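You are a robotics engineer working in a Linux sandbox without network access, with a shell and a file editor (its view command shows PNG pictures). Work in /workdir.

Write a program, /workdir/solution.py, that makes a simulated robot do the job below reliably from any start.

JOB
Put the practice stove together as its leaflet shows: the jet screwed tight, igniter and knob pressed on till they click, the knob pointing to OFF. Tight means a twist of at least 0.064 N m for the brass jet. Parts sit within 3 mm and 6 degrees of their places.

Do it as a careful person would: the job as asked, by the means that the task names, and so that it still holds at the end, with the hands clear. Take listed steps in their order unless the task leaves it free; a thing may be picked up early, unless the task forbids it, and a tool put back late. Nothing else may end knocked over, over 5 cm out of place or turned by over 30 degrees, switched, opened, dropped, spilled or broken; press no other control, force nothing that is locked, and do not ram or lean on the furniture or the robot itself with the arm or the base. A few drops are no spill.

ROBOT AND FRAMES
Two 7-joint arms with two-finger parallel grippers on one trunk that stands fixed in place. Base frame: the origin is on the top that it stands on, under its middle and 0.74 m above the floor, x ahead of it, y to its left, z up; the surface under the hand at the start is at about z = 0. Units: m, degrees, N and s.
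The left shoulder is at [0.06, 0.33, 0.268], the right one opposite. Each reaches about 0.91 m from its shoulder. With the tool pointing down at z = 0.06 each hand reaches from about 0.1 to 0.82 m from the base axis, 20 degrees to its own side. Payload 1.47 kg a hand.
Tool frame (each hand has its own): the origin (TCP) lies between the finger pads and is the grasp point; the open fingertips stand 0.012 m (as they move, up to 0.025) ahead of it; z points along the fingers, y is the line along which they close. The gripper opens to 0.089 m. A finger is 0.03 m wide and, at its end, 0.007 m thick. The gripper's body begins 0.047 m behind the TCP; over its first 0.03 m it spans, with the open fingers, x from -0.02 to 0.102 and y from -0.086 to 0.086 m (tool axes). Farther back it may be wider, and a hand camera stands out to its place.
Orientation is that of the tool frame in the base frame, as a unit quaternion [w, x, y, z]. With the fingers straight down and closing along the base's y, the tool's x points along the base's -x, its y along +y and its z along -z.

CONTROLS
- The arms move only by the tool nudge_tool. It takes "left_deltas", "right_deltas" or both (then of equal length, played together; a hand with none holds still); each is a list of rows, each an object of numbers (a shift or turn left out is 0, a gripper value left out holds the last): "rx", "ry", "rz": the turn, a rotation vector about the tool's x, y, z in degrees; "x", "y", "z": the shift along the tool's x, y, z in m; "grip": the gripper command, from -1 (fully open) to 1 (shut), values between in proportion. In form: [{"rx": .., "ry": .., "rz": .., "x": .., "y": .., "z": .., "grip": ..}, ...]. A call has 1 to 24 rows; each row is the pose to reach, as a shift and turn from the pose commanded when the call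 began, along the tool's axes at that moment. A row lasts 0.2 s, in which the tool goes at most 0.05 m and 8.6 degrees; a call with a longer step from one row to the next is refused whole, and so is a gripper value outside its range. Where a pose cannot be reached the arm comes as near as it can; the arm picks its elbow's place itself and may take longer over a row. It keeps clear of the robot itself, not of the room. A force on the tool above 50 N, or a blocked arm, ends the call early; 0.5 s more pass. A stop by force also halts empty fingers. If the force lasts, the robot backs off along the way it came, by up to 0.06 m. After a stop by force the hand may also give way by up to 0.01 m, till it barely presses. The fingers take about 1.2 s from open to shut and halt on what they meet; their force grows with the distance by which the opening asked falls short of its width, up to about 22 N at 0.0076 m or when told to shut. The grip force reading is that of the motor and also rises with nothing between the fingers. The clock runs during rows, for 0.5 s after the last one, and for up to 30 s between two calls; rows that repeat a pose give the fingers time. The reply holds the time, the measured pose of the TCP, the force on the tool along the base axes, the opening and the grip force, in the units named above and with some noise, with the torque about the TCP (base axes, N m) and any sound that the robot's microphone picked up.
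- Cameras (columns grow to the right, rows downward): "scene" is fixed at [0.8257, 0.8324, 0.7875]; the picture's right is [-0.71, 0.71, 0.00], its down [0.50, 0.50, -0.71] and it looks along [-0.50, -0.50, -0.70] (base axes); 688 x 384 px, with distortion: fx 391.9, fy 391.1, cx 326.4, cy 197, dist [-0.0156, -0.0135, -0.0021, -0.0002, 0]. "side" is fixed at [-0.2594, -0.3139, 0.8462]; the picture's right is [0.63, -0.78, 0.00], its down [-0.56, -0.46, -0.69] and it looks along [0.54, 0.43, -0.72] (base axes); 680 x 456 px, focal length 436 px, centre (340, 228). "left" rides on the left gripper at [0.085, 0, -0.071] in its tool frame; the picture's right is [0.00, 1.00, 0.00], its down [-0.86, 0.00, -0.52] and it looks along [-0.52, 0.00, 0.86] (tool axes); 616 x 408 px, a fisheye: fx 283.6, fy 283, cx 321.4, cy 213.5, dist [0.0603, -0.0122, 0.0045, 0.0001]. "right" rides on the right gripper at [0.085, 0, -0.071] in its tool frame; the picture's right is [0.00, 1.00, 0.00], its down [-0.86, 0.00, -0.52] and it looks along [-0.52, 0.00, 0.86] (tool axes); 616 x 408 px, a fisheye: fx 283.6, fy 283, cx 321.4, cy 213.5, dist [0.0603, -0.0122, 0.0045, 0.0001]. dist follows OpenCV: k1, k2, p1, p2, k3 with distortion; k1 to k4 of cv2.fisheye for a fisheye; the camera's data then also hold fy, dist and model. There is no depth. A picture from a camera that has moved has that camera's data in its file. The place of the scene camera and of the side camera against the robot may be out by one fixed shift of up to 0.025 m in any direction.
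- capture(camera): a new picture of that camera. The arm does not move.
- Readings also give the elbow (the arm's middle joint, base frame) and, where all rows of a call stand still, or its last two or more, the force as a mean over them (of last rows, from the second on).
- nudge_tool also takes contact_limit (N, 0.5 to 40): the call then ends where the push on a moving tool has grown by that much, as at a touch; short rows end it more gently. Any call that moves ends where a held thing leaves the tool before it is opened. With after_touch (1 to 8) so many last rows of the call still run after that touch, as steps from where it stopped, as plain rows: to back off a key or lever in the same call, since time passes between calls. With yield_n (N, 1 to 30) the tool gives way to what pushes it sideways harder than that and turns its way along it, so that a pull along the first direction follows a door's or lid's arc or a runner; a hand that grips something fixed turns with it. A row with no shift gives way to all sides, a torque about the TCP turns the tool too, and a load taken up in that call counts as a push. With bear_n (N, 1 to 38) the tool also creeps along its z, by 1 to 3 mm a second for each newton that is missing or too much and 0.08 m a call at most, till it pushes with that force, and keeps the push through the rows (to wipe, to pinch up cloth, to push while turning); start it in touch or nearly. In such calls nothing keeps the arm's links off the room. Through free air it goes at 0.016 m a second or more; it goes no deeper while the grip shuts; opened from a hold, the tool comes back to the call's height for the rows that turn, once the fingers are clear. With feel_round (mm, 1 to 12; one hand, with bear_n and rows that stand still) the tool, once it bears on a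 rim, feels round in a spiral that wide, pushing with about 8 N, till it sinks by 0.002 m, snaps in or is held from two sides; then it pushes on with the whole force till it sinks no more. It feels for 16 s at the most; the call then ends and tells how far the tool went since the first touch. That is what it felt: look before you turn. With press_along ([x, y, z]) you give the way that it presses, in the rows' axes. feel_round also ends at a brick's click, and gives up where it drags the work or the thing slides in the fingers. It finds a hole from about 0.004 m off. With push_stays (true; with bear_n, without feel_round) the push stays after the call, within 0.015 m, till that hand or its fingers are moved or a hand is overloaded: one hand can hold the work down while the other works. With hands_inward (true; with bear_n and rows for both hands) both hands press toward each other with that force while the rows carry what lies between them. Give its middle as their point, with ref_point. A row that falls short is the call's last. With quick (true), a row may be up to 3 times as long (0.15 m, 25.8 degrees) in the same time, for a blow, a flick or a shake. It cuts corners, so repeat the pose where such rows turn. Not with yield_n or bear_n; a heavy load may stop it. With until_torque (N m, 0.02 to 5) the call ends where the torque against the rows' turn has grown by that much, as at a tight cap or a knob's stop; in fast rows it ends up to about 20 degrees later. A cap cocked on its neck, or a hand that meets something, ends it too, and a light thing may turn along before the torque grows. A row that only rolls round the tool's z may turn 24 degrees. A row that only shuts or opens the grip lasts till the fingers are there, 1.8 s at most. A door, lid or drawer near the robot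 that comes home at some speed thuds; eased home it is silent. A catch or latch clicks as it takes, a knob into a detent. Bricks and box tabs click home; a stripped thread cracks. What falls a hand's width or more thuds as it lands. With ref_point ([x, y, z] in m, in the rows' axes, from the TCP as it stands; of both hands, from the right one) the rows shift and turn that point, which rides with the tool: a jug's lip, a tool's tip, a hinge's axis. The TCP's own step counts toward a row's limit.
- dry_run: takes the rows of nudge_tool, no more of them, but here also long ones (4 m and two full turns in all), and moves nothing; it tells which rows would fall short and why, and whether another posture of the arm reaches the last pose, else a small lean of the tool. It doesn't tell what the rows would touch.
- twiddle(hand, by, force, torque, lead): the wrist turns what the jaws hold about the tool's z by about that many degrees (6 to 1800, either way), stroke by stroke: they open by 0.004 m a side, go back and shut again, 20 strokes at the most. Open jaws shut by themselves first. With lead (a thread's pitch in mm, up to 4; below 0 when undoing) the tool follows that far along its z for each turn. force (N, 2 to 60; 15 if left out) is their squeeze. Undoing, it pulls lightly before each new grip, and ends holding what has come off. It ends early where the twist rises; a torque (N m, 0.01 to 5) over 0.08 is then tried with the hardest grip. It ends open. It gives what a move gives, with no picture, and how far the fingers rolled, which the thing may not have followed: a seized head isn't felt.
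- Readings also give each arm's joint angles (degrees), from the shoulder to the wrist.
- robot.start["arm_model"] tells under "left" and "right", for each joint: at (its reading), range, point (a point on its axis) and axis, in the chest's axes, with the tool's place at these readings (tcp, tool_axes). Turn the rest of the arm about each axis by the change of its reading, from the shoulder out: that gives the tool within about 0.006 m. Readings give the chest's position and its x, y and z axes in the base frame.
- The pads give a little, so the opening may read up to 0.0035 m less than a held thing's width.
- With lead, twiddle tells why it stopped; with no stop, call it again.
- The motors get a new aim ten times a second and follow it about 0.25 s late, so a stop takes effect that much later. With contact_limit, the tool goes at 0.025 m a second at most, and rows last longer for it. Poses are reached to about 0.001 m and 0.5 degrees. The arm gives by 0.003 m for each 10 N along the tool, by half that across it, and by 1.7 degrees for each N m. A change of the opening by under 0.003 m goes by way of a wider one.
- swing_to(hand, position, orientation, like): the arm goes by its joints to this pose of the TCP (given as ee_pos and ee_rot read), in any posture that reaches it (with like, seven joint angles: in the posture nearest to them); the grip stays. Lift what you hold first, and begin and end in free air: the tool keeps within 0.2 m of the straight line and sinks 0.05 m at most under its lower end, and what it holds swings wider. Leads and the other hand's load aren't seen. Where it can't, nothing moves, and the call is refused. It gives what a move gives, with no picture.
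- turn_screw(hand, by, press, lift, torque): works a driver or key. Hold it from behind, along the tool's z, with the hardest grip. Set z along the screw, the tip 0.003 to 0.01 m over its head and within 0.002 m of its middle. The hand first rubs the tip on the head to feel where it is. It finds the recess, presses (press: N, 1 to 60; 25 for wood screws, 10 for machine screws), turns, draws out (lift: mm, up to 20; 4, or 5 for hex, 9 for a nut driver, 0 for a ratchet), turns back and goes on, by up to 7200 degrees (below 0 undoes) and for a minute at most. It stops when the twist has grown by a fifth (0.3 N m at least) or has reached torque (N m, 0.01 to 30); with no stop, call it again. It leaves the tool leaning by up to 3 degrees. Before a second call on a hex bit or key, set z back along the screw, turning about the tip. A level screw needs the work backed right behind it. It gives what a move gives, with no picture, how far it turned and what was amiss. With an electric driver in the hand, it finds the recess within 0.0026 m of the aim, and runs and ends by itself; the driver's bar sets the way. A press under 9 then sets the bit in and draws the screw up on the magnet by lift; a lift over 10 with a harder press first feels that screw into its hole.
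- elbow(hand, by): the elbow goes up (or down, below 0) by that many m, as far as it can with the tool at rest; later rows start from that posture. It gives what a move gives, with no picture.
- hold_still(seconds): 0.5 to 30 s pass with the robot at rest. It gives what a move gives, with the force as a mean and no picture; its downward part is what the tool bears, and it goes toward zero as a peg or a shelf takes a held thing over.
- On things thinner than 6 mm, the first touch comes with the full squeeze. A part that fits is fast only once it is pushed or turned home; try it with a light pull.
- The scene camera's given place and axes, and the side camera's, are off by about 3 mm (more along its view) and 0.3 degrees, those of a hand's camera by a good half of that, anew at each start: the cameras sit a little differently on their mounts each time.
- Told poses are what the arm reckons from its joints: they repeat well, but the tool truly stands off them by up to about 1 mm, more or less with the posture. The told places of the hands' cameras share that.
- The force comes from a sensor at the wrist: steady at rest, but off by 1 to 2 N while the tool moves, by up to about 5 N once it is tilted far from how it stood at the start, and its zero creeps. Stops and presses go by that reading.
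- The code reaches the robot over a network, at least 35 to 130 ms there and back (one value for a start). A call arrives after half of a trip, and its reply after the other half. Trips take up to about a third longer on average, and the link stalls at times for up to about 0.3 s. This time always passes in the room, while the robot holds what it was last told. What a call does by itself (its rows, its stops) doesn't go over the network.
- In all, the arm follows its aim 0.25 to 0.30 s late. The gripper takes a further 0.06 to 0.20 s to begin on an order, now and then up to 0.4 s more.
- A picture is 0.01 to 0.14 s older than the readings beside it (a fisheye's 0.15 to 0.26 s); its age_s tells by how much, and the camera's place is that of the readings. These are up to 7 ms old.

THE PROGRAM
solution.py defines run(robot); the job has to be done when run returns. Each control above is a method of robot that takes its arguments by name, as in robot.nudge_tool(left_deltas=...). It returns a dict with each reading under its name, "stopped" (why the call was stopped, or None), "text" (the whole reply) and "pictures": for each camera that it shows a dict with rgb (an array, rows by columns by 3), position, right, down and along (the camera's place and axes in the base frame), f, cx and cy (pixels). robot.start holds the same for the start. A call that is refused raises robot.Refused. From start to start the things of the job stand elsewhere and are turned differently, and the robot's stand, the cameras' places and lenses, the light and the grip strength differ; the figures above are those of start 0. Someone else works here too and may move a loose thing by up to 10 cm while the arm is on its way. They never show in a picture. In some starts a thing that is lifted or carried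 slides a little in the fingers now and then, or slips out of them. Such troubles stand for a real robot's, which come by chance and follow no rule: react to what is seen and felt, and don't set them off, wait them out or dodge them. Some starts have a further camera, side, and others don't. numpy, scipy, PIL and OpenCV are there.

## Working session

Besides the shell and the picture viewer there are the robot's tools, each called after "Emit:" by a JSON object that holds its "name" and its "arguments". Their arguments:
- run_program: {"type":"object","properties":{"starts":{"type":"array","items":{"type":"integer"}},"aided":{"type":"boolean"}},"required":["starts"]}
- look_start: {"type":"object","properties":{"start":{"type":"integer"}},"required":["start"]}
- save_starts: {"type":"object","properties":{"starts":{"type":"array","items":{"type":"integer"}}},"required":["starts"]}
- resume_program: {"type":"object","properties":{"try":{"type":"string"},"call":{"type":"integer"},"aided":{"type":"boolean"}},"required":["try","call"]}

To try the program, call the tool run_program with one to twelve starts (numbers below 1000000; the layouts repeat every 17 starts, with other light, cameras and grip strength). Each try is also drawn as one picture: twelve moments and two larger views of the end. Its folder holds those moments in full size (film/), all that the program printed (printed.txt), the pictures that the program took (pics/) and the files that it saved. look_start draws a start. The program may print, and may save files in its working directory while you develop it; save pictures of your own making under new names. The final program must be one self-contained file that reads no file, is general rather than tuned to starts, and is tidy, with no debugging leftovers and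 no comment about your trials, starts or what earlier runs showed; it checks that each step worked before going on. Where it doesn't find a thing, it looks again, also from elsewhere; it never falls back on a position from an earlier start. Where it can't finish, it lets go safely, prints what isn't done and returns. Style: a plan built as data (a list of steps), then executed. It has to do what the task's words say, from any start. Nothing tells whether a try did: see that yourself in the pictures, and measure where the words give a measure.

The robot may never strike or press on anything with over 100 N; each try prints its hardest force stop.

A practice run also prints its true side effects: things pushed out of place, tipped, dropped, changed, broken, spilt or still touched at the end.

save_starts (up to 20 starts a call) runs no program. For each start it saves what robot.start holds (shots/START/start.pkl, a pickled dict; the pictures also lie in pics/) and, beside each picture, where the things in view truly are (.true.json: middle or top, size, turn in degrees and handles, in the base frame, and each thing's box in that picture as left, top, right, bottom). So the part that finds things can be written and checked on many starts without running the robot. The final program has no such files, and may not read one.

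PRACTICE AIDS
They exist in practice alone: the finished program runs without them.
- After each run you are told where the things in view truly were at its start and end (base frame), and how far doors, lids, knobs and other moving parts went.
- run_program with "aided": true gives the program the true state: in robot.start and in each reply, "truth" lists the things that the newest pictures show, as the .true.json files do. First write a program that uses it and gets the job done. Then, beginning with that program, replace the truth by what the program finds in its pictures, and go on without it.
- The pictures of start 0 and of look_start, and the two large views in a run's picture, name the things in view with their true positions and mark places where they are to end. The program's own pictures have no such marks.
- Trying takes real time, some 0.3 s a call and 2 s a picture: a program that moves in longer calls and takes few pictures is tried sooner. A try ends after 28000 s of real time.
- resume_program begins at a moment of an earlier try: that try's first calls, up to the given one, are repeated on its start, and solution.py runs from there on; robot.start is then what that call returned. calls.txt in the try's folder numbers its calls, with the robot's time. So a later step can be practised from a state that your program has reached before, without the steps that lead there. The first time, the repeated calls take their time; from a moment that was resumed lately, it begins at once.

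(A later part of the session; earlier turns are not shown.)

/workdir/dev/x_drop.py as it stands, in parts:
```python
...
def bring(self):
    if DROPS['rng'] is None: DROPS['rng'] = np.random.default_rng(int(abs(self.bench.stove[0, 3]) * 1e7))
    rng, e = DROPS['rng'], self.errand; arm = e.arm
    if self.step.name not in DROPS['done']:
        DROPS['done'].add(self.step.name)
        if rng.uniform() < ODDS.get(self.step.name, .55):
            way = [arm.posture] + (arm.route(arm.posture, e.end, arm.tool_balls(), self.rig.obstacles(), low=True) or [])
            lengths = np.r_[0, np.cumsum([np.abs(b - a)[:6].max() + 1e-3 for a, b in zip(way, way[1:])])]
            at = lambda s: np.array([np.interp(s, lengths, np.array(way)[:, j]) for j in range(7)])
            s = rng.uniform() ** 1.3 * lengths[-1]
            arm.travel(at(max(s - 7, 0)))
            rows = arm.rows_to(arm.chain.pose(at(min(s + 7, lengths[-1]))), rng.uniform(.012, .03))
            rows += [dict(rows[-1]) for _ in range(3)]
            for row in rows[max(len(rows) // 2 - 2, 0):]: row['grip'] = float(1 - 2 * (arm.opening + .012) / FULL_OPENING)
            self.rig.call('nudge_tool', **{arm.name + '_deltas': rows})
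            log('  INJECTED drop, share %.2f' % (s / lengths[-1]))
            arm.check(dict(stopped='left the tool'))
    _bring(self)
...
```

Emit:
{"name": "run_program", "arguments": {"starts": [56,57,58,59,63,64,65,67], "aided": true}}

```text
start 56: the program ran to its end; ended at 1531 s after 934 calls; force stops 0; side effects: none; picture: runs/023_start56/film.png
truly, at the start (base frame, m): drip ring middle [0.398, 0.58, 0.007], turned -101.0 degrees; burner cup middle [0.32, 0.334, 0.018], turned 13.0 degrees; brass flame ring middle [0.143, 0.517, 0.009], turned 98.0 degrees; flame ring cover middle [0.196, -0.2, 0.006], turned -86.0 degrees; brass crown middle [0.485, -0.012, 0.011], turned 33.0 degrees; crown cap middle [0.376, -0.454, 0.007], turned -20.0 degrees; pan prong middle [0.476, -0.163, 0.044], turned -178.0 degrees; pan prong middle [0.478, -0.213, 0.044], turned -178.0 degrees; pan prong middle [0.48, -0.263, 0.044], turned -178.0 degrees; pan prong middle [0.482, -0.313, 0.044], turned -178.0 degrees; brass jet middle [0.096, 0.143, 0.008], turned -58.0 degrees; spark igniter middle [0.216, 0.321, 0.017], turned 130.0 degrees; stove knob middle [0.124, 0.012, 0.014], turned 99.0 degrees; practice stove middle [0.32, 0.075, 0.047], turned -90.0 degrees; prong holder middle [0.473, -0.238, 0.018], turned -88.0 degrees; stove leaflet middle [0.635, 0.126, 0.133], turned -89.0 degrees
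truly, at the end (base frame, m): drip ring middle [0.32, 0.13, 0.077], turned -100.0 degrees; burner cup middle [0.327, 0.13, 0.088], turned -83.0 degrees; brass flame ring middle [0.32, 0.13, 0.097], turned -54.0 degrees; flame ring cover middle [0.32, 0.129, 0.106], turned -30.0 degrees; brass crown middle [0.32, 0.13, 0.11], turned 64.0 degrees; crown cap middle [0.321, 0.129, 0.122], turned -19.0 degrees; pan prong middle [0.377, 0.187, 0.107], turned 45.0 degrees; pan prong middle [0.334, 0.137, 0.116], turned 98.0 degrees; pan prong middle [0.376, 0.073, 0.106], turned -45.0 degrees; pan prong middle [0.263, 0.073, 0.106], turned -135.0 degrees; stove knob middle [0.32, -0.02, 0.086], turned -90.0 degrees; prong holder middle [0.471, -0.238, 0.018], turned -88.0 degrees
Not done: igniter, pan prong 3

start 57: the program ran to its end; ended at 1750 s after 1067 calls; force stops 0; side effects: ring prong4 was dropped, not set down; ring prong2 was dropped, not set down; ring crown was dropped, not set down; picture: runs/023_start57/film.png
truly, at the start (base frame, m): drip ring middle [0.447, 0.488, 0.007], turned -162.0 degrees; burner cup middle [0.27, 0.33, 0.018], turned 4.0 degrees; brass flame ring middle [0.186, 0.49, 0.009], turned 176.0 degrees; flame ring cover middle [0.352, -0.219, 0.006], turned 119.0 degrees; brass crown middle [0.097, -0.149, 0.011], turned 90.0 degrees; crown cap middle [0.187, -0.22, 0.007], turned 148.0 degrees; pan prong middle [0.488, -0.155, 0.044], turned -175.0 degrees; pan prong middle [0.493, -0.204, 0.044], turned -175.0 degrees; pan prong middle [0.497, -0.254, 0.044], turned -175.0 degrees; pan prong middle [0.501, -0.304, 0.044], turned -175.0 degrees; brass jet middle [0.471, 0.143, 0.008], turned 39.0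 degrees; spark igniter middle [0.34, 0.328, 0.017], turned 177.0 degrees; stove knob middle [0.184, -0.143, 0.014], turned 178.0 degrees; practice stove middle [0.32, 0.074, 0.047], turned -90.0 degrees; stove leaflet middle [0.63, 0.105, 0.133], turned -90.0 degrees; prong holder middle [0.489, -0.23, 0.018], turned -85.0 degrees
truly, at the end (base frame, m): drip ring middle [0.32, 0.13, 0.077], turned -164.0 degrees; burner cup middle [0.327, 0.13, 0.088], turned -90.0 degrees; brass flame ring middle [0.32, 0.13, 0.097], turned -153.0 degrees; flame ring cover middle [0.32, 0.13, 0.106], turned 148.0 degrees; brass crown middle [0.32, 0.13, 0.11], turned -117.0 degrees; crown cap middle [0.32, 0.129, 0.122], turned 118.0 degrees; pan prong middle [0.377, 0.074, 0.106], turned -45.0 degrees; pan prong middle [0.377, 0.187, 0.106], turned 45.0 degrees; pan prong middle [0.488, -0.253, 0.026], turned -164.0 degrees; pan prong middle [0.478, -0.138, 0.015], turned 99.0 degrees; brass jet middle [0.32, 0.13, 0.078], turned -1.0 degrees; spark igniter middle [0.408, -0.044, 0.087], turned 81.0 degrees; stove knob middle [0.32, -0.02, 0.086], turned -90.0 degrees; prong holder middle [0.478, -0.229, 0.018], turned -89.0 degrees
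Not done: igniter, pan prong 1, pan prong 2

start 58: the program ran to its end; ended at 1901 s after 1203 calls; force stops 0; side effects: none; picture: runs/023_start58/film.png
truly, at the start (base frame, m): drip ring middle [0.558, 0.414, 0.007], turned -58.0 degrees; burner cup middle [0.362, 0.238, 0.018], turned 96.0 degrees; brass flame ring middle [0.211, 0.452, 0.009], turned 153.0 degrees; flame ring cover middle [0.009, -0.188, 0.006], turned -99.0 degrees; brass crown middle [0.381, -0.416, 0.011], turned 25.0 degrees; crown cap middle [0.225, -0.261, 0.007], turned -8.0 degrees; pan prong middle [0.499, -0.264, 0.044], turned -178.0 degrees; pan prong middle [0.501, -0.314, 0.044], turned -178.0 degrees; pan prong middle [0.502, -0.364, 0.044], turned -178.0 degrees; pan prong middle [0.504, -0.414, 0.044], turned -178.0 degrees; brass jet middle [0.46, 0.123, 0.008], turned 83.0 degrees; spark igniter middle [0.205, 0.275, 0.017], turned -135.0 degrees; stove knob middle [0.261, -0.347, 0.014], turned -134.0 degrees; stove leaflet middle [0.632, 0.003, 0.133], turned -89.0 degrees; practice stove middle [0.32, -0.026, 0.047], turned -90.0 degrees; prong holder middle [0.495, -0.339, 0.018], turned -88.0 degrees
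truly, at the end (base frame, m): drip ring middle [0.321, 0.03, 0.077], turned -92.0 degrees; burner cup middle [0.327, 0.03, 0.088], turned -90.0 degrees; brass flame ring middle [0.32, 0.03, 0.097], turned 24.0 degrees; flame ring cover middle [0.32, 0.031, 0.106], turned 147.0 degrees; brass crown middle [0.32, 0.029, 0.11], turned 55.0 degrees; crown cap middle [0.305, -0.033, 0.08], turned -65.0 degrees; pan prong middle [0.376, 0.088, 0.106], turned 45.0 degrees; pan prong middle [0.264, 0.088, 0.106], turned 135.0 degrees; pan prong middle [0.376, -0.028, 0.106], turned -45.0 degrees; pan prong middle [0.264, -0.027, 0.106], turned -135.0 degrees; spark igniter middle [0.377, 0.119, 0.076], turned -49.0 degrees; stove knob middle [0.32, -0.12, 0.086], turned -90.0 degrees; prong holder middle [0.494, -0.34, 0.018], turned -88.0 degrees
Not done: igniter, crown cap

start 59: the program ran to its end; ended at 3130 s after 2004 calls; force stops 4, the hardest at 54 N; side effects: none; picture: runs/023_start59/film.png
truly, at the start (base frame, m): drip ring middle [0.456, 0.404, 0.007], turned -73.0 degrees; burner cup middle [0.261, 0.285, 0.018], turned -9.0 degrees; brass flame ring middle [0.233, 0.485, 0.009], turned 163.0 degrees; flame ring cover middle [0.312, -0.233, 0.006], turned -74.0 degrees; brass crown middle [0.322, -0.44, 0.011], turned 151.0 degrees; crown cap middle [0.201, -0.334, 0.007], turned 107.0 degrees; pan prong middle [0.458, -0.233, 0.044], turned -150.0 degrees; pan prong middle [0.484, -0.276, 0.044], turned -150.0 degrees; pan prong middle [0.509, -0.319, 0.044], turned -150.0 degrees; pan prong middle [0.534, -0.363, 0.044], turned -150.0 degrees; brass jet middle [0.12, -0.015, 0.008], turned 95.0 degrees; spark igniter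 middle [0.122, 0.103, 0.017], turned 69.0 degrees; stove knob middle [0.098, -0.196, 0.014], turned 56.0 degrees; prong holder middle [0.491, -0.301, 0.018], turned -60.0 degrees; practice stove middle [0.27, 0.024, 0.047], turned -90.0 degrees; stove leaflet middle [0.554, 0.051, 0.133], turned -90.0 degrees
truly, at the end (base frame, m): drip ring middle [0.27, 0.08, 0.077], turned 77.0 degrees; burner cup middle [0.477, 0.586, 0.018], turned 30.0 degrees; brass flame ring middle [0.268, 0.079, 0.079], turned -66.0 degrees; flame ring cover middle [0.271, 0.082, 0.092], turned -14.0 degrees; brass crown middle [0.273, 0.081, 0.087], turned -91.0 degrees; crown cap middle [0.266, 0.08, 0.101], turned 109.0 degrees; pan prong middle [0.454, -0.234, 0.025], turned -149.0 degrees; pan prong middle [0.214, 0.137, 0.106], turned 135.0 degrees; pan prong middle [0.213, 0.023, 0.106], turned -135.0 degrees; pan prong middle [0.327, 0.024, 0.106], turned -45.0 degrees; brass jet middle [0.3, -0.53, 0.008], turned -1.0 degrees; stove knob middle [0.27, -0.07, 0.086], turned -90.0 degrees; prong holder middle [0.484, -0.302, 0.018], turned -59.0 degrees
Not done: igniter, jet, burner cup, flame ring, flame ring cover, crown, crown cap, pan prong 4

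start 63: the program ran to its end; ended at 2998 s after 1800 calls; force stops 0; side effects: none; picture: runs/023_start63/film.png
truly, at the start (base frame, m): drip ring middle [0.573, 0.374, 0.007], turned 96.0 degrees; burner cup middle [0.31, 0.272, 0.018], turned 171.0 degrees; brass flame ring middle [0.333, 0.412, 0.009], turned 5.0 degrees; flame ring cover middle [0.362, -0.276, 0.006], turned -74.0 degrees; brass crown middle [0.129, -0.137, 0.011], turned 38.0 degrees; crown cap middle [0.189, -0.253, 0.007], turned 173.0 degrees; pan prong middle [0.536, -0.27, 0.044], turned -158.0 degrees; pan prong middle [0.555, -0.316, 0.044], turned -158.0 degrees; pan prong middle [0.573, -0.363, 0.044], turned -158.0 degrees; pan prong middle [0.592, -0.409, 0.044], turned -158.0 degrees; brass jet middle [0.197, 0.201, 0.008], turned 65.0 degrees; spark igniter middle [0.497, 0.128, 0.017], turned 61.0 degrees; stove knob middle [0.271, -0.407, 0.014], turned 73.0 degrees; stove leaflet middle [0.636, 0.026, 0.133], turned -90.0 degrees; prong holder middle [0.558, -0.342, 0.018], turned -68.0 degrees; practice stove middle [0.32, -0.026, 0.047], turned -90.0 degrees
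truly, at the end (base frame, m): drip ring middle [0.32, 0.03, 0.077], turned -30.0 degrees; burner cup middle [0.326, 0.03, 0.088], turned -91.0 degrees; brass flame ring middle [0.322, 0.028, 0.103], turned -86.0 degrees; flame ring cover middle [0.425, -0.247, 0.006], turned -163.0 degrees; brass crown middle [0.277, -0.142, 0.081], turned 105.0 degrees; crown cap middle [0.313, 0.042, 0.113], turned 129.0 degrees; pan prong middle [0.376, 0.087, 0.106], turned 45.0 degrees; pan prong middle [0.264, 0.087, 0.106], turned 135.0 degrees; pan prong middle [0.263, -0.026, 0.106], turned -135.0 degrees; pan prong middle [0.377, -0.027, 0.106], turned -45.0 degrees; brass jet middle [0.293, 0.075, 0.077], turned -122.0 degrees; spark igniter middle [0.373, 0.03, 0.087], turned 90.0 degrees; stove knob middle [0.32, -0.12, 0.086], turned -91.0 degrees; prong holder middle [0.556, -0.341, 0.018], turned -68.0 degrees
Not done: jet, flame ring cover, crown, crown cap

start 64: the program ran to its end; ended at 1804 s after 1084 calls; force stops 0; side effects: ring cap on the floor; picture: runs/023_start64/film.png
truly, at the start (base frame, m): drip ring middle [0.533, 0.459, 0.007], turned -14.0 degrees; burner cup middle [0.327, 0.336, 0.018], turned 13.0 degrees; brass flame ring middle [0.284, 0.503, 0.009], turned 92.0 degrees; flame ring cover middle [0.35, -0.19, 0.006], turned -85.0 degrees; brass crown middle [0.116, -0.076, 0.011], turned -72.0 degrees; crown cap middle [0.225, -0.346, 0.007], turned -176.0 degrees; pan prong middle [0.498, -0.171, 0.044], turned -178.0 degrees; pan prong middle [0.5, -0.221, 0.044], turned -178.0 degrees; pan prong middle [0.502, -0.271, 0.044], turned -178.0 degrees; pan prong middle [0.505, -0.321, 0.044], turned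 -178.0 degrees; brass jet middle [0.233, 0.41, 0.008], turned 130.0 degrees; spark igniter middle [0.148, 0.392, 0.017], turned -140.0 degrees; stove knob middle [0.068, -0.159, 0.014], turned 71.0 degrees; practice stove middle [0.32, 0.074, 0.047], turned -90.0 degrees; prong holder middle [0.495, -0.246, 0.018], turned -88.0 degrees; stove leaflet middle [0.622, 0.095, 0.133], turned -92.0 degrees
truly, at the end (base frame, m): drip ring middle [0.32, 0.13, 0.077], turned -13.0 degrees; burner cup middle [0.327, 0.13, 0.088], turned -90.0 degrees; brass flame ring middle [0.32, 0.131, 0.097], turned 7.0 degrees; flame ring cover middle [0.32, 0.131, 0.106], turned -23.0 degrees; brass crown middle [0.319, 0.131, 0.11], turned -16.0 degrees; crown cap middle [-1.602, -1.007, -0.718], turned 5.0 degrees; pan prong middle [0.304, 0.157, 0.104], turned 139.0 degrees; pan prong middle [0.486, -0.004, 0.01], turned -113.0 degrees; pan prong middle [0.264, 0.073, 0.106], turned -135.0 degrees; pan prong middle [0.506, -0.322, 0.025], turned -178.0 degrees; spark igniter middle [0.474, -0.019, 0.005], turned -57.0 degrees; stove knob middle [0.32, -0.02, 0.086], turned -90.0 degrees; prong holder middle [0.494, -0.247, 0.018], turned -88.0 degrees
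Not done: igniter, crown cap, pan prong 1, pan prong 3, pan prong 4

start 65: the program ran to its end; ended at 1471 s after 962 calls; force stops 0; side effects: none; picture: runs/023_start65/film.png
truly, at the start (base frame, m): drip ring middle [0.576, 0.38, 0.007], turned -74.0 degrees; burner cup middle [0.287, 0.283, 0.018], turned -45.0 degrees; brass flame ring middle [0.166, 0.469, 0.009], turned -118.0 degrees; flame ring cover middle [0.342, -0.277, 0.006], turned 62.0 degrees; brass crown middle [0.497, -0.124, 0.011], turned -116.0 degrees; crown cap middle [0.192, -0.293, 0.007], turned 90.0 degrees; pan prong middle [0.518, -0.258, 0.044], turned -176.0 degrees; pan prong middle [0.521, -0.308, 0.044], turned -176.0 degrees; pan prong middle [0.524, -0.358, 0.044], turned -176.0 degrees; pan prong middle [0.528, -0.407, 0.044], turned -176.0 degrees; brass jet middle [0.462, 0.142, 0.008], turned 146.0 degrees; spark igniter middle [0.478, -0.06, 0.017], turned -67.0 degrees; stove knob middle [0.138, 0.028, 0.014], turned -141.0 degrees; practice stove middle [0.32, -0.026, 0.047], turned -90.0 degrees; stove leaflet middle [0.64, 0.017, 0.133], turned -90.0 degrees; prong holder middle [0.516, -0.333, 0.018], turned -86.0 degrees
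truly, at the end (base frame, m): drip ring middle [0.32, 0.03, 0.077], turned -165.0 degrees; burner cup middle [0.326, 0.03, 0.088], turned -91.0 degrees; brass flame ring middle [0.319, 0.031, 0.097], turned -31.0 degrees; flame ring cover middle [0.32, 0.032, 0.106], turned 122.0 degrees; brass crown middle [0.32, 0.03, 0.11], turned -112.0 degrees; crown cap middle [0.319, 0.03, 0.122], turned 91.0 degrees; pan prong middle [0.505, -0.253, 0.025], turned -179.0 degrees; pan prong middle [0.506, -0.301, 0.025], turned -179.0 degrees; pan prong middle [0.377, -0.027, 0.107], turned -45.0 degrees; pan prong middle [0.263, -0.027, 0.106], turned -135.0 degrees; brass jet middle [0.298, 0.429, 0.007], turned 93.0 degrees; spark igniter middle [0.373, 0.03, 0.087], turned -76.0 degrees; stove knob middle [0.32, -0.12, 0.086], turned -90.0 degrees; prong holder middle [0.497, -0.328, 0.018], turned -89.0 degrees
Not done: jet, pan prong 3, pan prong 4

start 67: the program ran to its end; ended at 1409 s after 859 calls; force stops 0; side effects: none; picture: runs/023_start67/film.png
truly, at the start (base frame, m): drip ring middle [0.463, 0.41, 0.007], turned 79.0 degrees; burner cup middle [0.241, 0.251, 0.018], turned 18.0 degrees; brass flame ring middle [0.207, 0.438, 0.009], turned 59.0 degrees; flame ring cover middle [0.309, -0.41, 0.006], turned 88.0 degrees; brass crown middle [0.225, -0.272, 0.011], turned -163.0 degrees; crown cap middle [0.079, -0.14, 0.007], turned -147.0 degrees; pan prong middle [0.515, -0.258, 0.044], turned 171.0 degrees; pan prong middle [0.507, -0.308, 0.044], turned 171.0 degrees; pan prong middle [0.5, -0.357, 0.044], turned 171.0 degrees; pan prong middle [0.492, -0.406, 0.044], turned 171.0 degrees; brass jet middle [0.166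, -0.103, 0.008], turned 15.0 degrees; spark igniter middle [0.105, 0.014, 0.017], turned -71.0 degrees; stove knob middle [0.303, -0.287, 0.014], turned -171.0 degrees; stove leaflet middle [0.625, 0.002, 0.133], turned -88.0 degrees; practice stove middle [0.32, -0.025, 0.047], turned -90.0 degrees; prong holder middle [0.497, -0.331, 0.018], turned -99.0 degrees
truly, at the end (base frame, m): drip ring middle [0.32, 0.03, 0.077], turned 19.0 degrees; burner cup middle [0.327, 0.03, 0.088], turned -91.0 degrees; brass flame ring middle [0.32, 0.029, 0.097], turned -61.0 degrees; flame ring cover middle [0.321, 0.029, 0.106], turned 180.0 degrees; brass crown middle [0.32, 0.03, 0.11], turned -128.0 degrees; crown cap middle [0.321, 0.029, 0.128], turned -71.0 degrees; pan prong middle [0.263, 0.087, 0.106], turned 135.0 degrees; pan prong middle [0.291, 0.182, 0.042], turned 148.0 degrees; pan prong middle [0.377, -0.026, 0.106], turned -45.0 degrees; pan prong middle [0.263, -0.026, 0.106], turned -135.0 degrees; brass jet middle [0.32, 0.03, 0.078], turned 61.0 degrees; spark igniter middle [0.373, 0.03, 0.087], turned -73.0 degrees; stove knob middle [0.32, -0.12, 0.086], turned -90.0 degrees; prong holder middle [0.496, -0.331, 0.018], turned -99.0 degrees
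Not done: pan prong 3
```

```bash
cd /workdir; for r in runs/023_*; do echo "## $r"; grep -E "=====|INJECTED|DROP|PRINT|REFUSED|Traceback" $r/log.txt | sed -E 's/^\[([0-9]+) [0-9]+s\] */\1 /; s/real [0-9]+//; s/PRINT [a-z ]*[0-9]?: //; s/INJECTED drop, share/INJ/; s/open.*//' | cut -c1-70 | awk '/=====/{ if (n>1) print line; line=$0; n=1; next} {line=line " | " $0; n++} END{if(n>1) print line}' | sed 's/| [0-9]* it slipped out of the fingers//g' | cut -c1-520; done
```

```text
## runs/023_start56
65 ===== igniter  | 90 INJ 0.94 | 90 DROP at [372.9 130.8 147.8]   | 114 the fingers did not close on it | 146 PRINT SKIPPED igniter not seen nearby
146 ===== jet  | 167 INJ 0.30 | 167 DROP at [247.6  34.4 193.4]  
217 ===== drip ring  | 237 INJ 0.47 | 237 DROP at [426.6 365.8 172.7]  
281 ===== burner cup  | 337 it does not go in | 349 the right arm does not reach its aim
402 ===== flame ring  | 419 INJ 0.02 | 419 DROP at [197.2 537.7  94.8]  
466 ===== flame ring cover  | 482 INJ 0.50 | 482 DROP at [282.1  17.  177.3]  
670 ===== pan prong 3  | 688 INJ 0.77 | 688 DROP at [244.5 202.5 248.3]   | 721 PRINT SKIPPED pan prong 3 not seen nearby
721 ===== pan prong 4  | 738 INJ 0.18 | 738 DROP at [442.5 -69.9 241.4]   | 800 the pan prong 4 does not sit right
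855 ===== knob  | 881 INJ 0.51 | 881 DROP at [ 192.7 -150.1   86.5]   | 934 PRINT Not done: igniter, pan prong 3
## runs/023_start57
64 ===== igniter  | 83 INJ 0.83 | 83 DROP at [362.5 633.2  79.1]   | 160 PRINT SKIPPED igniter not seen nearby
160 ===== jet  | 167 it is not where it was | 208 INJ 0.44 | 208 DROP at [378.9 114.1 173.3]  
400 ===== crown  | 427 INJ 0.71 | 427 DROP at [ 268.2 -268.4  159.5]  
557 ===== pan prong 1  | 576 INJ 0.58 | 576 DROP at [380.3 -51.  201.2]   | 598 neither hand can get at it as it seems to lie | 608 neither hand can get at it as it seems to lie | 616 neither hand can get at it as it seems to lie | 625 neither hand can get at it as it seems to lie | 635 neither hand can get at it as it seems to lie | 643 neither hand can get at it as it seems to lie | 652 neither hand can get at it as it seems to lie | 662 neither hand can get at it as it seems to lie | 670 neither hand can get at 
679 ===== pan prong 2  | 693 INJ 0.05 | 693 DROP at [ 474.5 -256.4  195.6]   | 714 the fingers did not get down to it | 726 the fingers did not close on it | 741 neither hand can get at it as it seems to lie | 750 neither hand can get at it as it seems to lie | 758 neither hand can get at it as it seems to lie | 767 neither hand can get at it as it seems to lie | 776 neither hand can get at it as it seems to lie | 785 neither hand can get at it as it seems to lie | 785 PRINT SKIPPED pan prong 2 the pan prong 2 coul
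785 ===== pan prong 3  | 804 INJ 0.34 | 804 DROP at [ 383.4 -120.9  224.3]   | 872 DROP at [ 371.8 -435.8   80.9]  
920 ===== pan prong 4  | 938 INJ 0.32 | 938 DROP at [371.9 -80.3 204.1]  
989 ===== knob  | 1017 INJ 0.01 | 1017 DROP at [ 241.4 -107.6  141. ]   | 1067 PRINT Not done: igniter, pan prong 1, pan prong 2
## runs/023_start58
62 ===== igniter  | 86 INJ 0.80 | 86 DROP at [368.   67.5 164.6]   | 103 neither hand can get at it as it seems to lie | 134 it does not click | 163 the fingers did not close on it | 187 the fingers did not close on it | 212 neither hand can get at it as it seems to lie | 248 PRINT SKIPPED igniter not seen nearby
248 ===== jet  | 264 INJ 0.27 | 264 DROP at [407.7  94.1 182.4]   | 290 neither hand can get at it as it seems to lie | 302 neither hand can get at it as it seems to lie | 311 neither hand can get at it as it seems to lie
436 ===== drip ring  | 482 the drip ring does not sit right | 530 the drip ring does not sit right
610 ===== flame ring  | 625 INJ 0.02 | 625 DROP at [278.1 448.5  97.7]  
766 ===== crown cap  | 787 INJ 0.91 | 787 DROP at [320.4  28.3 186.1]   | 808 the fingers did not get down to it | 814 the fingers did not get down to it | 824 the fingers did not get down to it | 830 the fingers did not get down to it | 840 the fingers did not get down to it | 841 PRINT SKIPPED crown cap the crown cap could not be put in place
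918 ===== pan prong 3  | 936 INJ 0.74 | 936 DROP at [327.2  48.  237.5]  
1045 ===== pan prong 4  | 1061 INJ 0.17 | 1061 DROP at [ 485.3 -124.1  161.2]  
1115 ===== knob  | 1144 it is not where it was | 1203 PRINT Not done: igniter, crown cap
## runs/023_start59
63 ===== igniter  | 84 INJ 0.91 | 84 DROP at [323.4  79.6 147.3]   | 107 the fingers did not close on it | 141 PRINT SKIPPED igniter not seen nearby
141 ===== jet  | 207 the right arm does not reach its aim | 257 the right arm does not reach its aim | 310 the right arm does not reach its aim | 368 the right arm does not reach its aim | 456 the right arm does not reach its aim | 473 PRINT SKIPPED jet the jet could not be put in place
473 ===== drip ring  | 491 INJ 0.45 | 491 DROP at [274.1 248.  170.9]   | 517 DROP at [442.7 261.5 169.7]  
565 ===== burner cup  | 598 INJ 0.01 | 598 DROP at [258.8 279.4 161.5]   | 665 it does not go in | 750 it does not go in | 867 it does not go in | 939 it does not go in | 986 PRINT SKIPPED burner cup the burner cup could not be put in place
986 ===== flame ring  | 1003 INJ 0.40 | 1003 DROP at [372.2 305.6 129.8]   | 1055 the flame ring does not sit right | 1100 the flame ring does not sit right | 1144 the flame ring does not sit right | 1159 the fingers did not get down to it | 1168 DROP at [232.4  75.4 164.2]   | 1215 the flame ring does not sit right | 1261 the flame ring does not sit right | 1307 the flame ring does not sit right | 1307 PRINT SKIPPED flame ring the flame ring could not be put in place
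1307 ===== flame ring cover  | 1351 the flame ring cover does not sit right | 1363 neither hand can get at it as it seems to lie | 1372 neither hand can get at it as it seems to lie | 1380 neither hand can get at it as it seems to lie | 1388 neither hand can get at it as it seems to lie | 1396 neither hand can get at it as it seems to lie | 1404 neither hand can get at it as it seems to lie | 1412 neither hand can get at it as it seems to lie | 1421 neither hand can get at it as it seems to lie | 1429 neither hand 
1447 ===== crown  | 1464 INJ 0.18 | 1464 DROP at [ 394.4 -332.   142.6]   | 1517 the crown does not sit right | 1553 PRINT SKIPPED crown not seen nearby
1553 ===== crown cap  | 1576 INJ 0.37 | 1576 DROP at [ 340.2 -273.1  120.6]   | 1636 the crown cap does not sit right | 1666 PRINT SKIPPED crown cap not seen nearby
1775 ===== pan prong 4  | 1794 INJ 0.00 | 1794 DROP at [ 440.7 -225.1  140.9]   | 1811 neither hand can get at it as it seems to lie | 1821 neither hand can get at it as it seems to lie | 1832 neither hand can get at it as it seems to lie | 1841 neither hand can get at it as it seems to lie | 1852 neither hand can get at it as it seems to lie | 1862 neither hand can get at it as it seems to lie | 1871 neither hand can get at it as it seems to lie | 1880 neither hand can get at it as it seems to lie | 1891 neither h
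1900 ===== knob  | 1944 INJ 0.03 | 1944 DROP at [ 120.9 -179.5  114.1]   | 2004 PRINT Not done: igniter, jet, burner cup, flame ring, flame ring 
## runs/023_start63
61 ===== igniter  | 78 INJ 0.09 | 78 DROP at [468.  108.9 147.5]   | 120 it does not click | 170 it does not click | 220 it does not click
269 ===== jet  | 290 INJ 0.76 | 290 DROP at [319.5  34.7 145.8]   | 312 the fingers did not get down to it | 322 the fingers did not get down to it | 330 the fingers did not get down to it | 343 the fingers did not get down to it | 358 the fingers did not get down to it | 359 PRINT SKIPPED jet the jet could not be put in place
359 ===== drip ring  | 379 INJ 0.03 | 379 DROP at [498.6 330.3 149.3]  
470 ===== flame ring  | 489 INJ 0.72 | 489 DROP at [366.2  60.4 209.1]  
542 ===== flame ring cover  | 560 INJ 0.22 | 560 DROP at [ 396.4 -235.7  175.6]   | 616 it does not go in | 651 DROP at [ 406.7 -184.6  174. ]   | 672 DROP at [ 385.6 -259.3   84.3]   | 730 it does not go in | 797 it does not go in | 810 PRINT SKIPPED flame ring cover the flame ring cover could not be p
810 ===== crown  | 831 INJ 0.71 | 831 DROP at [306.5   8.9 185.6]   | 931 it does not go in | 996 it does not go in | 1063 it does not go in | 1131 it does not go in | 1203 it does not go in | 1215 PRINT SKIPPED crown the crown could not be put in place
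1215 ===== crown cap  | 1236 DROP at [ 188.6 -253.4   88.3]   | 1298 the crown cap does not sit right | 1345 the crown cap does not sit right | 1389 the crown cap does not sit right | 1434 the crown cap does not sit right | 1478 the crown cap does not sit right | 1521 the crown cap does not sit right | 1565 the crown cap does not sit right | 1583 DROP at [319.9  31.8 184.7]   | 1604 DROP at [318.8  33.2 194.7]   | 1606 PRINT SKIPPED crown cap the crown cap could not be put in place
1756 ===== knob  | 1800 PRINT Not done: jet, flame ring cover, crown, crown cap
## runs/023_start64
65 ===== igniter  | 84 INJ 0.77 | 84 DROP at [141.5 648.9  91.1]   | 143 neither hand can get at it as it seems to lie | 152 neither hand can get at it as it seems to lie | 189 PRINT SKIPPED igniter not seen nearby
189 ===== jet  | 205 INJ 0.09 | 205 DROP at [273.7 446.8 104.4]  
280 ===== burner cup  | 302 INJ 0.38 | 302 DROP at [339.3 280.9 183.5]  
349 ===== flame ring  | 363 DROP at [284.3 538.9  94.4]  
407 ===== flame ring cover  | 418 it is not where it was | 451 DROP at [ 281.9 -168.9   85.2]   | 481 INJ 0.06 | 481 DROP at [ 310.8 -116.   144.1]  
528 ===== crown  | 545 DROP at [116.1 -75.7  99.1]  
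597 ===== crown cap  | 618 INJ 0.63 | 618 DROP at [423.1  29.6 183.1]   | 655 PRINT SKIPPED crown cap not seen nearby
655 ===== pan prong 1  | 668 DROP at [ 482.2 -322.   138.6]   | 680 neither hand can get at it as it seems to lie | 688 neither hand can get at it as it seems to lie | 697 neither hand can get at it as it seems to lie | 705 neither hand can get at it as it seems to lie | 713 neither hand can get at it as it seems to lie | 721 neither hand can get at it as it seems to lie | 729 neither hand can get at it as it seems to lie | 737 neither hand can get at it as it seems to lie | 746 neither hand can get at it as it see
789 ===== pan prong 3  | 806 INJ 0.64 | 806 DROP at [427.2   1.6 202.6]   | 840 neither hand can get at it as it seems to lie | 853 neither hand can get at it as it seems to lie | 863 neither hand can get at it as it seems to lie | 874 neither hand can get at it as it seems to lie | 883 neither hand can get at it as it seems to lie | 893 neither hand can get at it as it seems to lie | 904 neither hand can get at it as it seems to lie | 913 neither hand can get at it as it seems to lie | 923 neither hand can get at 
934 ===== pan prong 4  | 954 INJ 0.86 | 954 DROP at [246.  202.9 205.4]   | 987 PRINT SKIPPED pan prong 4 not seen nearby
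987 ===== knob  | 1026 INJ 0.64 | 1026 DROP at [ 197.5 -122.9  128.6]   | 1084 PRINT Not done: igniter, crown cap, pan prong 1, pan prong 3, pan
## runs/023_start65
63 ===== igniter  | 79 INJ 0.31 | 79 DROP at [440.9 -29.5 152.5]  
118 ===== jet  | 134 INJ 0.06 | 134 DROP at [452.4 136.2 149.9]   | 150 neither hand can get at it as it seems to lie | 160 neither hand can get at it as it seems to lie | 170 neither hand can get at it as it seems to lie | 180 neither hand can get at it as it seems to lie | 189 neither hand can get at it as it seems to lie | 199 neither hand can get at it as it seems to lie | 261 it does not go in | 328 neither hand can get at it as it seems to lie | 328 PRINT SKIPPED jet the jet could not be put in place
490 ===== crown  | 505 DROP at [ 495.7 -124.7   98.8]  
667 ===== pan prong 3  | 682 INJ 0.01 | 682 DROP at [ 499.9 -310.3  185.3]   | 703 the fingers did not get down to it | 714 the fingers did not close on it | 730 neither hand can get at it as it seems to lie | 739 neither hand can get at it as it seems to lie | 747 neither hand can get at it as it seems to lie | 756 neither hand can get at it as it seems to lie | 764 neither hand can get at it as it seems to lie | 772 neither hand can get at it as it seems to lie | 772 PRINT SKIPPED pan prong 3 the pan prong 3 coul
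772 ===== pan prong 4  | 784 DROP at [ 486.1 -254.7  137.8]   | 797 neither hand can get at it as it seems to lie | 806 neither hand can get at it as it seems to lie | 815 neither hand can get at it as it seems to lie | 824 neither hand can get at it as it seems to lie | 834 neither hand can get at it as it seems to lie | 842 neither hand can get at it as it seems to lie | 851 neither hand can get at it as it seems to lie | 860 neither hand can get at it as it seems to lie | 868 neither hand can get at it as it see
877 ===== knob  | 908 INJ 0.03 | 908 DROP at [173.4  26.5 143.1]   | 962 PRINT Not done: jet, pan prong 3, pan prong 4
## runs/023_start67
60 ===== igniter  | 80 INJ 0.09 | 80 DROP at [216.4 -26.6 164.1]  
188 ===== burner cup  | 215 it is not where it was | 251 INJ 0.08 | 251 DROP at [291.3 227.1 182.9]  
375 ===== crown  | 395 INJ 0.59 | 395 DROP at [317.5 -59.4 188.7]  
437 ===== crown cap  | 458 INJ 0.11 | 458 DROP at [146.9 -87.9 128.1]  
595 ===== pan prong 3  | 615 INJ 0.89 | 615 DROP at [245.  102.6 203.3]   | 638 neither hand can get at it as it seems to lie | 647 neither hand can get at it as it seems to lie | 655 neither hand can get at it as it seems to lie | 664 neither hand can get at it as it seems to lie | 672 neither hand can get at it as it seems to lie | 681 neither hand can get at it as it seems to lie | 690 neither hand can get at it as it seems to lie | 698 neither hand can get at it as it seems to lie | 706 neither hand can get at 
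753 ===== knob  | 782 INJ 0.61 | 782 DROP at [ 321.2 -159.8  150.9]   | 859 PRINT Not done: pan prong 3
```

```bash
cd /workdir; for r in runs/01[5-9]_* runs/023_*; do [ -f $r/log.txt ] || continue; awk -v r=${r#runs/} '/=====/{s=$4" "$5" "$6; sub(/ real.*/,"",s)} /INJECTED/{inj=1; next} /refine/{t=$2; c=$1} /DROP/{ if(!inj) print r, s, "| grip call", c, t, "|", $0; inj=0}' $r/log.txt; done | cut -c1-190; ls runs | sed 's/_.*//' | uniq -c | tr '\n' ' '
```

```text
018_start38 burner cup | grip call [274 524s] | [281 533s]   DROP at [346.3 271.7 181.9] open 0.0 clock: 533.2 / left_ee_pos: [0.3463, 0.2717, 0.1819] / left_ee_rot: [0.0, 0.921, -0.39, 0.00
018_start38 flame ring | grip call [337 610s] | [346 620s]   DROP at [330.1 411.   95. ] open 0.0 clock: 620.3 / left_ee_pos: [0.3301, 0.411, 0.095] / left_ee_rot: [0.0, 0.99, 0.144, 0.003] 
018_start38 pan prong 2 | grip call [576 949s] | [579 954s]   DROP at [ 521.1 -261.   139.4] open 0.0 clock: 953.5 / left_ee_pos: [0.3072, 0.5028, 0.3083] / left_ee_rot: [0.0, 0.887, -0.462,
019_start34 burner cup | grip call [287 468s] | [290 472s]   DROP at [359.7 460.1 102.9] open 0.0 
019_start34 burner cup | grip call [382 607s] | [385 611s]   DROP at [357.1 458.5 102.9] open 0.0 
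019_start35 burner cup | grip call [287 511s] | [291 517s]   DROP at [269.8 609.  103.2] open 0.0 
019_start35 burner cup | grip call [309 546s] | [315 554s]   DROP at [320.6 545.6 118.8] open 0.0 stopped (left hand): the held thing left the tool; the comma
019_start38 burner cup | grip call [325 554s] | [328 559s]   DROP at [270.5 318.6 103.3] open 0.0 stopped in row 6 (right hand): the held thing left the tool;
019_start44 drip ring | grip call [138 284s] | [144 292s]   DROP at [422.3 282.4 100.3] open 0.0 
019_start45 burner cup | grip call [199 357s] | [208 367s]   DROP at [129.9 681.  175.6] open 9.2 
023_start57 pan prong 3 | grip call [869 1438s] | [872 1443s]   DROP at [ 371.8 -435.8   80.9] open 0.0 stopped in row 7 (right hand): the held thing left the tool;
023_start59 drip ring | grip call [510 754s] | [517 763s]   DROP at [442.7 261.5 169.7] open 0.0 stopped (left hand): the held thing left the tool; the comma
023_start59 flame ring | grip call [1165 1893s] | [1168 1898s]   DROP at [232.4  75.4 164.2] open 0.0 stopped in row 6 (left hand): the held thing left the tool; 
023_start63 flame ring cover | grip call [645 1022s] | [651 1030s]   DROP at [ 406.7 -184.6  174. ] open 0.0 stopped (right hand): the held thing left the tool; the comm
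023_start63 flame ring cover | grip call [669 1058s] | [672 1062s]   DROP at [ 385.6 -259.3   84.3] open 0.0 stopped in row 6 (right hand): the held thing left the tool;
023_start63 crown cap | grip call [1232 2175s] | [1236 2181s]   DROP at [ 188.6 -253.4   88.3] open 0.0 
023_start63 crown cap | grip call [1580 2669s] | [1583 2674s]   DROP at [319.9  31.8 184.7] open 0.0 stopped in row 7 (left hand): the held thing left the tool; 
023_start63 crown cap | grip call [1601 2702s] | [1604 2707s]   DROP at [318.8  33.2 194.7] open 0.6 stopped in row 7 (left hand): the held thing left the tool; 
023_start64 flame ring | grip call [360 641s] | [363 646s]   DROP at [284.3 538.9  94.4] open 0.0 stopped in row 6 (left hand): the held thing left the tool; 
023_start64 flame ring cover | grip call [448 778s] | [451 782s]   DROP at [ 281.9 -168.9   85.2] open 0.0 stopped in row 6 (left hand): the held thing left the tool; 
023_start64 crown | grip call [542 926s] | [545 931s]   DROP at [116.1 -75.7  99.1] open 0.0 stopped in row 6 (left hand): the held thing left the tool; 
023_start64 pan prong 1 | grip call [665 1133s] | [668 1137s]   DROP at [ 482.2 -322.   138.6] open 0.0 
023_start65 crown | grip call [501 779s] | [505 785s]   DROP at [ 495.7 -124.7   98.8] open 0.0 
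023_start65 pan prong 4 | grip call [781 1182s] | [784 1187s]   DROP at [ 486.1 -254.7  137.8] open 0.0 
      1 002       1 003       1 004       1 005       1 006       1 007       1 008       1 009      12 010       3 011       4 012       1 013       1 014       4 015       2 016       1 017      12 018       8 019       1 020       1 021       1 022       8 023 
```

```bash
cd /workdir; awk '/===== pan prong 1/,/===== pan prong 2/' runs/023_start64/log.txt | cut -c1-200 | head -20;  awk '/===== pan prong 4/,/===== knob/' runs/023_start65/log.txt | cut -c1-200 | head -16; awk '/===== pan prong 4/,/===== knob/' runs/023_start59/log.txt | cut -c1-200 | head -16; awk '/===== pan prong 3/,/===== pan prong 4/' runs/023_start65/log.txt | cut -c1-200 | head -32
```

```text
[655 1112s] ===== pan prong 1 real 1551
[655 1112s]  plan right seat from [ 471.  -324.2    8. ] q [  1.  -1.   0. 133.  -0.  49.  -2.] [ 64.  -6.   0. 128.  -0.  58.  19.] lean 0
[661 1127s]  refine 123_pan-prong-1_pick True 0.91/164 | truth-est [-0.1 -0.1  0.5] tilt 1 vs 2.0
[661 1127s]  plan right seat from [ 472.6 -322.4    8. ] q [  1.  -0.   0. 133.  -0.  50.  -2.] [ 64.  -6.   0. 128.  -0.  58.  19.] lean 0
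[665 1133s]  refine 124_pan-prong-1_pick True 0.83/214 | truth-est [0.1 0.1 0.5] tilt 1 vs 2.0
[668 1137s]   DROP at [ 482.2 -322.   138.6] open 0.0 
[668 1137s] PRINT pan prong 1: it slipped out of the fingers
[680 1154s]   guesses 125 0.10 ['0.99t', '0.95t', '0.92t', '0.85t', '0.83t'] | truth-est [ 4.1  0.8 -1.8] tilt 65 vs 65.5
[680 1154s]  RECOGNISE 125_pan-prong-1_close_in 3 [ 504.6 -321.    30. ] True 0.86/437 max 0.86 | truth-est [-1.2 -0.3  0.9] tilt 65 vs 65.1
[680 1154s] PRINT pan prong 1: neither hand can get at it as it seems to lie
[688 1166s]   guesses 128 0.10 ['0.99t', '0.94t', '0.92t', '0.85t', '0.83t'] | truth-est [-0.6 -0.1 -2.5] tilt 65 vs 66.8
[688 1166s]  RECOGNISE 128_pan-prong-1_close_in 3 [ 507.2 -321.7   24.1] True 0.85/440 max 0.85 | truth-est [-1.2 -0.2  0.9] tilt 65 vs 65.0
[688 1166s] PRINT pan prong 1: neither hand can get at it as it seems to lie
[697 1181s]   guesses 131 0.10 ['0.98t', '0.92t', '0.91t', '0.84t', '0.83t'] | truth-est [ 1.2 -1.9 -4.5] tilt 65 vs 64.4
[697 1181s]  RECOGNISE 131_pan-prong-1_close_in 3 [ 507.2 -321.8   24.1] True 0.83/435 max 0.83 | truth-est [-1.  -0.4  0.5] tilt 65 vs 65.0
[697 1181s] PRINT pan prong 1: neither hand can get at it as it seems to lie
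[705 1194s]   guesses 134 0.10 ['0.98t', '0.92t', '0.91t', '0.82t', '0.82t'] | truth-est [ 1.6 -3.6  1.7] tilt 65 vs 64.4
[705 1194s]  RECOGNISE 134_pan-prong-1_close_in 3 [ 507.  -321.6   24.5] True 0.83/435 max 0.83 | truth-est [-1.1 -0.4  0.8] tilt 65 vs 65.1
[705 1194s] PRINT pan prong 1: neither hand can get at it as it seems to lie
[713 1206s]   guesses 137 0.10 ['0.98t', '0.92t', '0.90t', '0.82t', '0.82t'] | truth-est [-1.  -3.3  0.3] tilt 65 vs 61.4
[772 1166s] ===== pan prong 4 real 1685
[772 1166s]  plan right seat from [ 477.3 -260.     8. ] q [  9.   2.   0. 131.   0.  50.   3.] [ 67.   2.   0. 119.  -0.  59. 112.] lean 0
[776 1176s]  refine 145_pan-prong-4_pick True 0.82/163 | truth-est [-0.9  1.1  0.5] tilt 2 vs 2.0
[776 1176s]  plan right seat from [ 475.5 -253.6    8. ] q [ 10.   1.   0. 131.   0.  50.  11.] [ 67.   2.   0. 119.  -0.  59. 112.] lean 0
[781 1182s]  refine 146_pan-prong-4_pick True 0.90/214 | truth-est [-1.4  1.6  0.5] tilt 2 vs 2.0
[784 1187s]   DROP at [ 486.1 -254.7  137.8] open 0.0 
[784 1187s] PRINT pan prong 4: it slipped out of the fingers
[797 1205s]   guesses 147 0.10 ['0.99t', '0.94t', '0.92t', '0.85t', '0.84t'] | truth-est [ 2.3  1.4 -0.5] tilt 65 vs 64.7
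[797 1205s]  RECOGNISE 147_pan-prong-4_close_in 3 [ 508.2 -254.8   30. ] True 0.82/434 max 0.82 | truth-est [-1.2  1.1  0.5] tilt 65 vs 65.1
[797 1205s] PRINT pan prong 4: neither hand can get at it as it seems to lie
[806 1218s]   guesses 150 0.10 ['0.99t', '0.92t', '0.88t', '0.83t', '0.82t'] | truth-est [ 2.8  0.7 -0.9] tilt 65 vs 63.8
[806 1218s]  RECOGNISE 150_pan-prong-4_close_in 3 [ 506.2 -254.1   24.5] True 0.85/435 max 0.85 | truth-est [-1.2  1.   0.7] tilt 65 vs 65.0
[806 1218s] PRINT pan prong 4: neither hand can get at it as it seems to lie
[815 1233s]   guesses 153 0.10 ['0.98t', '0.92t', '0.89t', '0.89t', '0.84t'] | truth-est [-2.2 -0.7 -0.4] tilt 65 vs 65.2
[815 1233s]  RECOGNISE 153_pan-prong-4_close_in 3 [ 506.2 -254.    24.3] True 0.83/428 max 0.83 | truth-est [-1.1  1.1  0.7] tilt 65 vs 64.9
[815 1233s] PRINT pan prong 4: neither hand can get at it as it seems to lie
[1775 2786s] ===== pan prong 4 real 3759
[1775 2786s]  plan left seat from [ 426.8 -249.5    8. ] q [ 56.  51.   0.  56.   2.  73. -94.] [ 32. -25.   0. 146.   0.  59.  77.] lean 0
[1784 2801s]  refine 327_pan-prong-4_pick True 0.88/145 | truth-est [8.  3.8 0.5] tilt 2 vs 2.0
[1784 2801s]  plan left seat from [ 420.9 -254.     8. ] q [ 57.  51.   0.  56.   2.  73. -94.] [ 32. -25.   0. 146.   0.  59.  77.] lean 0
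[1788 2807s]  refine 328_pan-prong-4_pick True 0.78/163 | truth-est [6.1 2.6 0.5] tilt 2 vs 2.0
[1793 2812s]  grip 329_pan-prong-4_pick 0.92/61 max 0.93 open 9.9 moved [-1.9  0.8  0.4] [ 0.2 -1.6 -0.1] | truth-est [4.6 2.1 1.5] tilt 2 vs 0.4
[1794 2814s]   INJECTED drop, share 0.00
[1794 2814s]   DROP at [ 440.7 -225.1  140.9] open 21.6 left the tool
[1794 2814s] PRINT pan prong 4: it slipped out of the fingers
[1811 2841s]   guesses 330 0.10 ['0.98t', '0.91t', '0.91t', '0.91t', '0.81t'] | truth-est [ 0.5 -0.9 -0.3] tilt 65 vs 64.8
[1811 2841s]  RECOGNISE 330_pan-prong-4_close_in 3 [ 452.6 -219.3   30. ] True 0.83/422 max 0.83 | truth-est [ 0.1 -0.4  0.5] tilt 65 vs 64.8
[1811 2841s] PRINT pan prong 4: neither hand can get at it as it seems to lie
[1821 2855s]   guesses 333 0.10 ['0.97t', '0.96t', '0.90t', '0.82t', '0.80t'] | truth-est [ 1.1 -1.1  0.8] tilt 65 vs 60.6
[1821 2855s]  RECOGNISE 333_pan-prong-4_close_in 3 [ 453.9 -233.6   24.5] True 0.82/420 max 0.82 | truth-est [ 0.  -0.3  0.8] tilt 65 vs 64.8
[1821 2855s] PRINT pan prong 4: neither hand can get at it as it seems to lie
[1832 2872s]   guesses 336 0.10 ['0.97t', '0.90t', '0.89t', '0.82t', '0.81t'] | truth-est [ 2.8 -1.4  0.6] tilt 65 vs 63.0
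[667 1006s] ===== pan prong 3 real 1468
[667 1006s]  plan right seat from [ 482.5 -309.8    8. ] q [  3.   2.   0. 131.  -0.  50.  -3.] [ 67.   2.   0. 119.  -0.  59. 112.] lean 0
[671 1014s]  refine 119_pan-prong-3_pick True 0.82/164 | truth-est [0.1 1.2 0.5] tilt 2 vs 2.0
[671 1014s]  plan right seat from [ 488.5 -311.     8. ] q [  3.   3.   0. 129.  -0.  50.  -1.] [ 67.   2.   0. 119.  -0.  59. 112.] lean 0
[676 1021s]  refine 120_pan-prong-3_pick True 0.92/213 | truth-est [0.2 1.5 0.5] tilt 2 vs 2.0
[681 1026s]  grip 121_pan-prong-3_pick 0.93/89 max 0.93 open 10.0 moved [0.2 0.1 0.3] [ 0.1  0.1 -0.1] | truth-est [-0.3  1.5  1.1] tilt 2 vs 1.9
[682 1029s]   INJECTED drop, share 0.01
[682 1029s]   DROP at [ 499.9 -310.3  185.3] open 21.6 left the tool
[682 1029s] PRINT pan prong 3: it slipped out of the fingers
[694 1045s]   guesses 122 0.10 ['0.99t', '0.95t', '0.90t', '0.89t', '0.84t'] | truth-est [-1.2  2.3 -2.1] tilt 65 vs 68.7
[694 1045s]  RECOGNISE 122_pan-prong-3_close_in 3 [ 521.8 -309.3   30. ] True 0.82/436 max 0.82 | truth-est [-0.8  1.8  0.7] tilt 65 vs 64.9
[694 1045s]  plan right spot [453.3 237.7   5. ] from [ 476.4 -312.2   37. ] q [-20.  58.   0.  67.  38. 121. 100.] [ 71.  61.   0.  51. -37.  79. 112.] lean 53
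[701 1060s]     nudge_tool {'contact_limit': 4} stopped in row 5 (right hand): the force on the tool changed by as much as was asked; the  []
[703 1061s]  refine 125_pan-prong-3_pick True 0.12/158 | truth-est [-6.8  4.8  0.7] tilt 65 vs 64.9
[703 1061s] PRINT pan prong 3: the fingers did not get down to it
[705 1066s]  plan right spot [453.3 237.7   5. ] from [ 476.4 -312.2   37. ] q [-51.  73.  55.  70.   3. 110. 126.] [ 71.  61.   0.  51. -37.  79. 112.] lean 53
[712 1077s]  refine 126_pan-prong-3_pick True 0.11/145 | truth-est [-9.8  7.8  0.7] tilt 65 vs 64.9
[714 1079s] PRINT pan prong 3: the fingers did not close on it
[730 1100s]   guesses 127 0.10 ['0.97t', '0.91t', '0.89t', '0.83t', '0.83t'] | truth-est [-1.8  1.3  1.5] tilt 65 vs 67.8
[730 1100s]  RECOGNISE 127_pan-prong-3_close_in 3 [ 522.8 -309.8   24.3] True 0.77/428 max 0.77 | truth-est [-0.6  1.3  0.5] tilt 65 vs 64.6
[730 1100s] PRINT pan prong 3: neither hand can get at it as it seems to lie
[739 1114s]   guesses 130 0.10 ['0.94t', '0.90t', '0.86t', '0.81t', '0.79t'] | truth-est [ 1.3 -0.4 -1.6] tilt 65 vs 64.2
[739 1114s]  RECOGNISE 130_pan-prong-3_close_in 3 [ 510.6 -302.3   24.5] True 0.80/426 max 0.80 | truth-est [-0.7  1.2  0.5] tilt 65 vs 64.7
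[739 1114s] PRINT pan prong 3: neither hand can get at it as it seems to lie
[747 1128s]   guesses 133 0.10 ['0.97t', '0.91t', '0.90t', '0.87t', '0.84t'] | truth-est [-0.6 -0.7 -2.7] tilt 65 vs 65.8
[747 1128s]  RECOGNISE 133_pan-prong-3_close_in 3 [ 510.7 -302.2   24.5] True 0.83/421 max 0.83 | truth-est [-0.5  1.3  0.4] tilt 65 vs 64.7
[747 1128s] PRINT pan prong 3: neither hand can get at it as it seems to lie
[756 1140s]   guesses 136 0.10 ['0.92t', '0.89t', '0.83t', '0.81t', '0.77t'] | truth-est [ 3.5  1.8 -1.3] tilt 65 vs 64.0
[756 1140s]  RECOGNISE 136_pan-prong-3_close_in 3 [ 510.5 -302.3   24.6] True 0.81/429 max 0.81 | truth-est [-0.8  1.2  0.1] tilt 65 vs 64.9
[756 1140s] PRINT pan prong 3: neither hand can get at it as it seems to lie
[764 1154s]   guesses 139 0.10 ['0.95t', '0.90t', '0.89t', '0.88t', '0.86t'] | truth-est [ 2.2 -3.5 -0.7] tilt 65 vs 64.3
[764 1154s]  RECOGNISE 139_pan-prong-3_close_in 3 [ 510.8 -302.2   24.9] True 0.80/422 max 0.80 | truth-est [-0.7  1.3  0.2] tilt 65 vs 64.8
```

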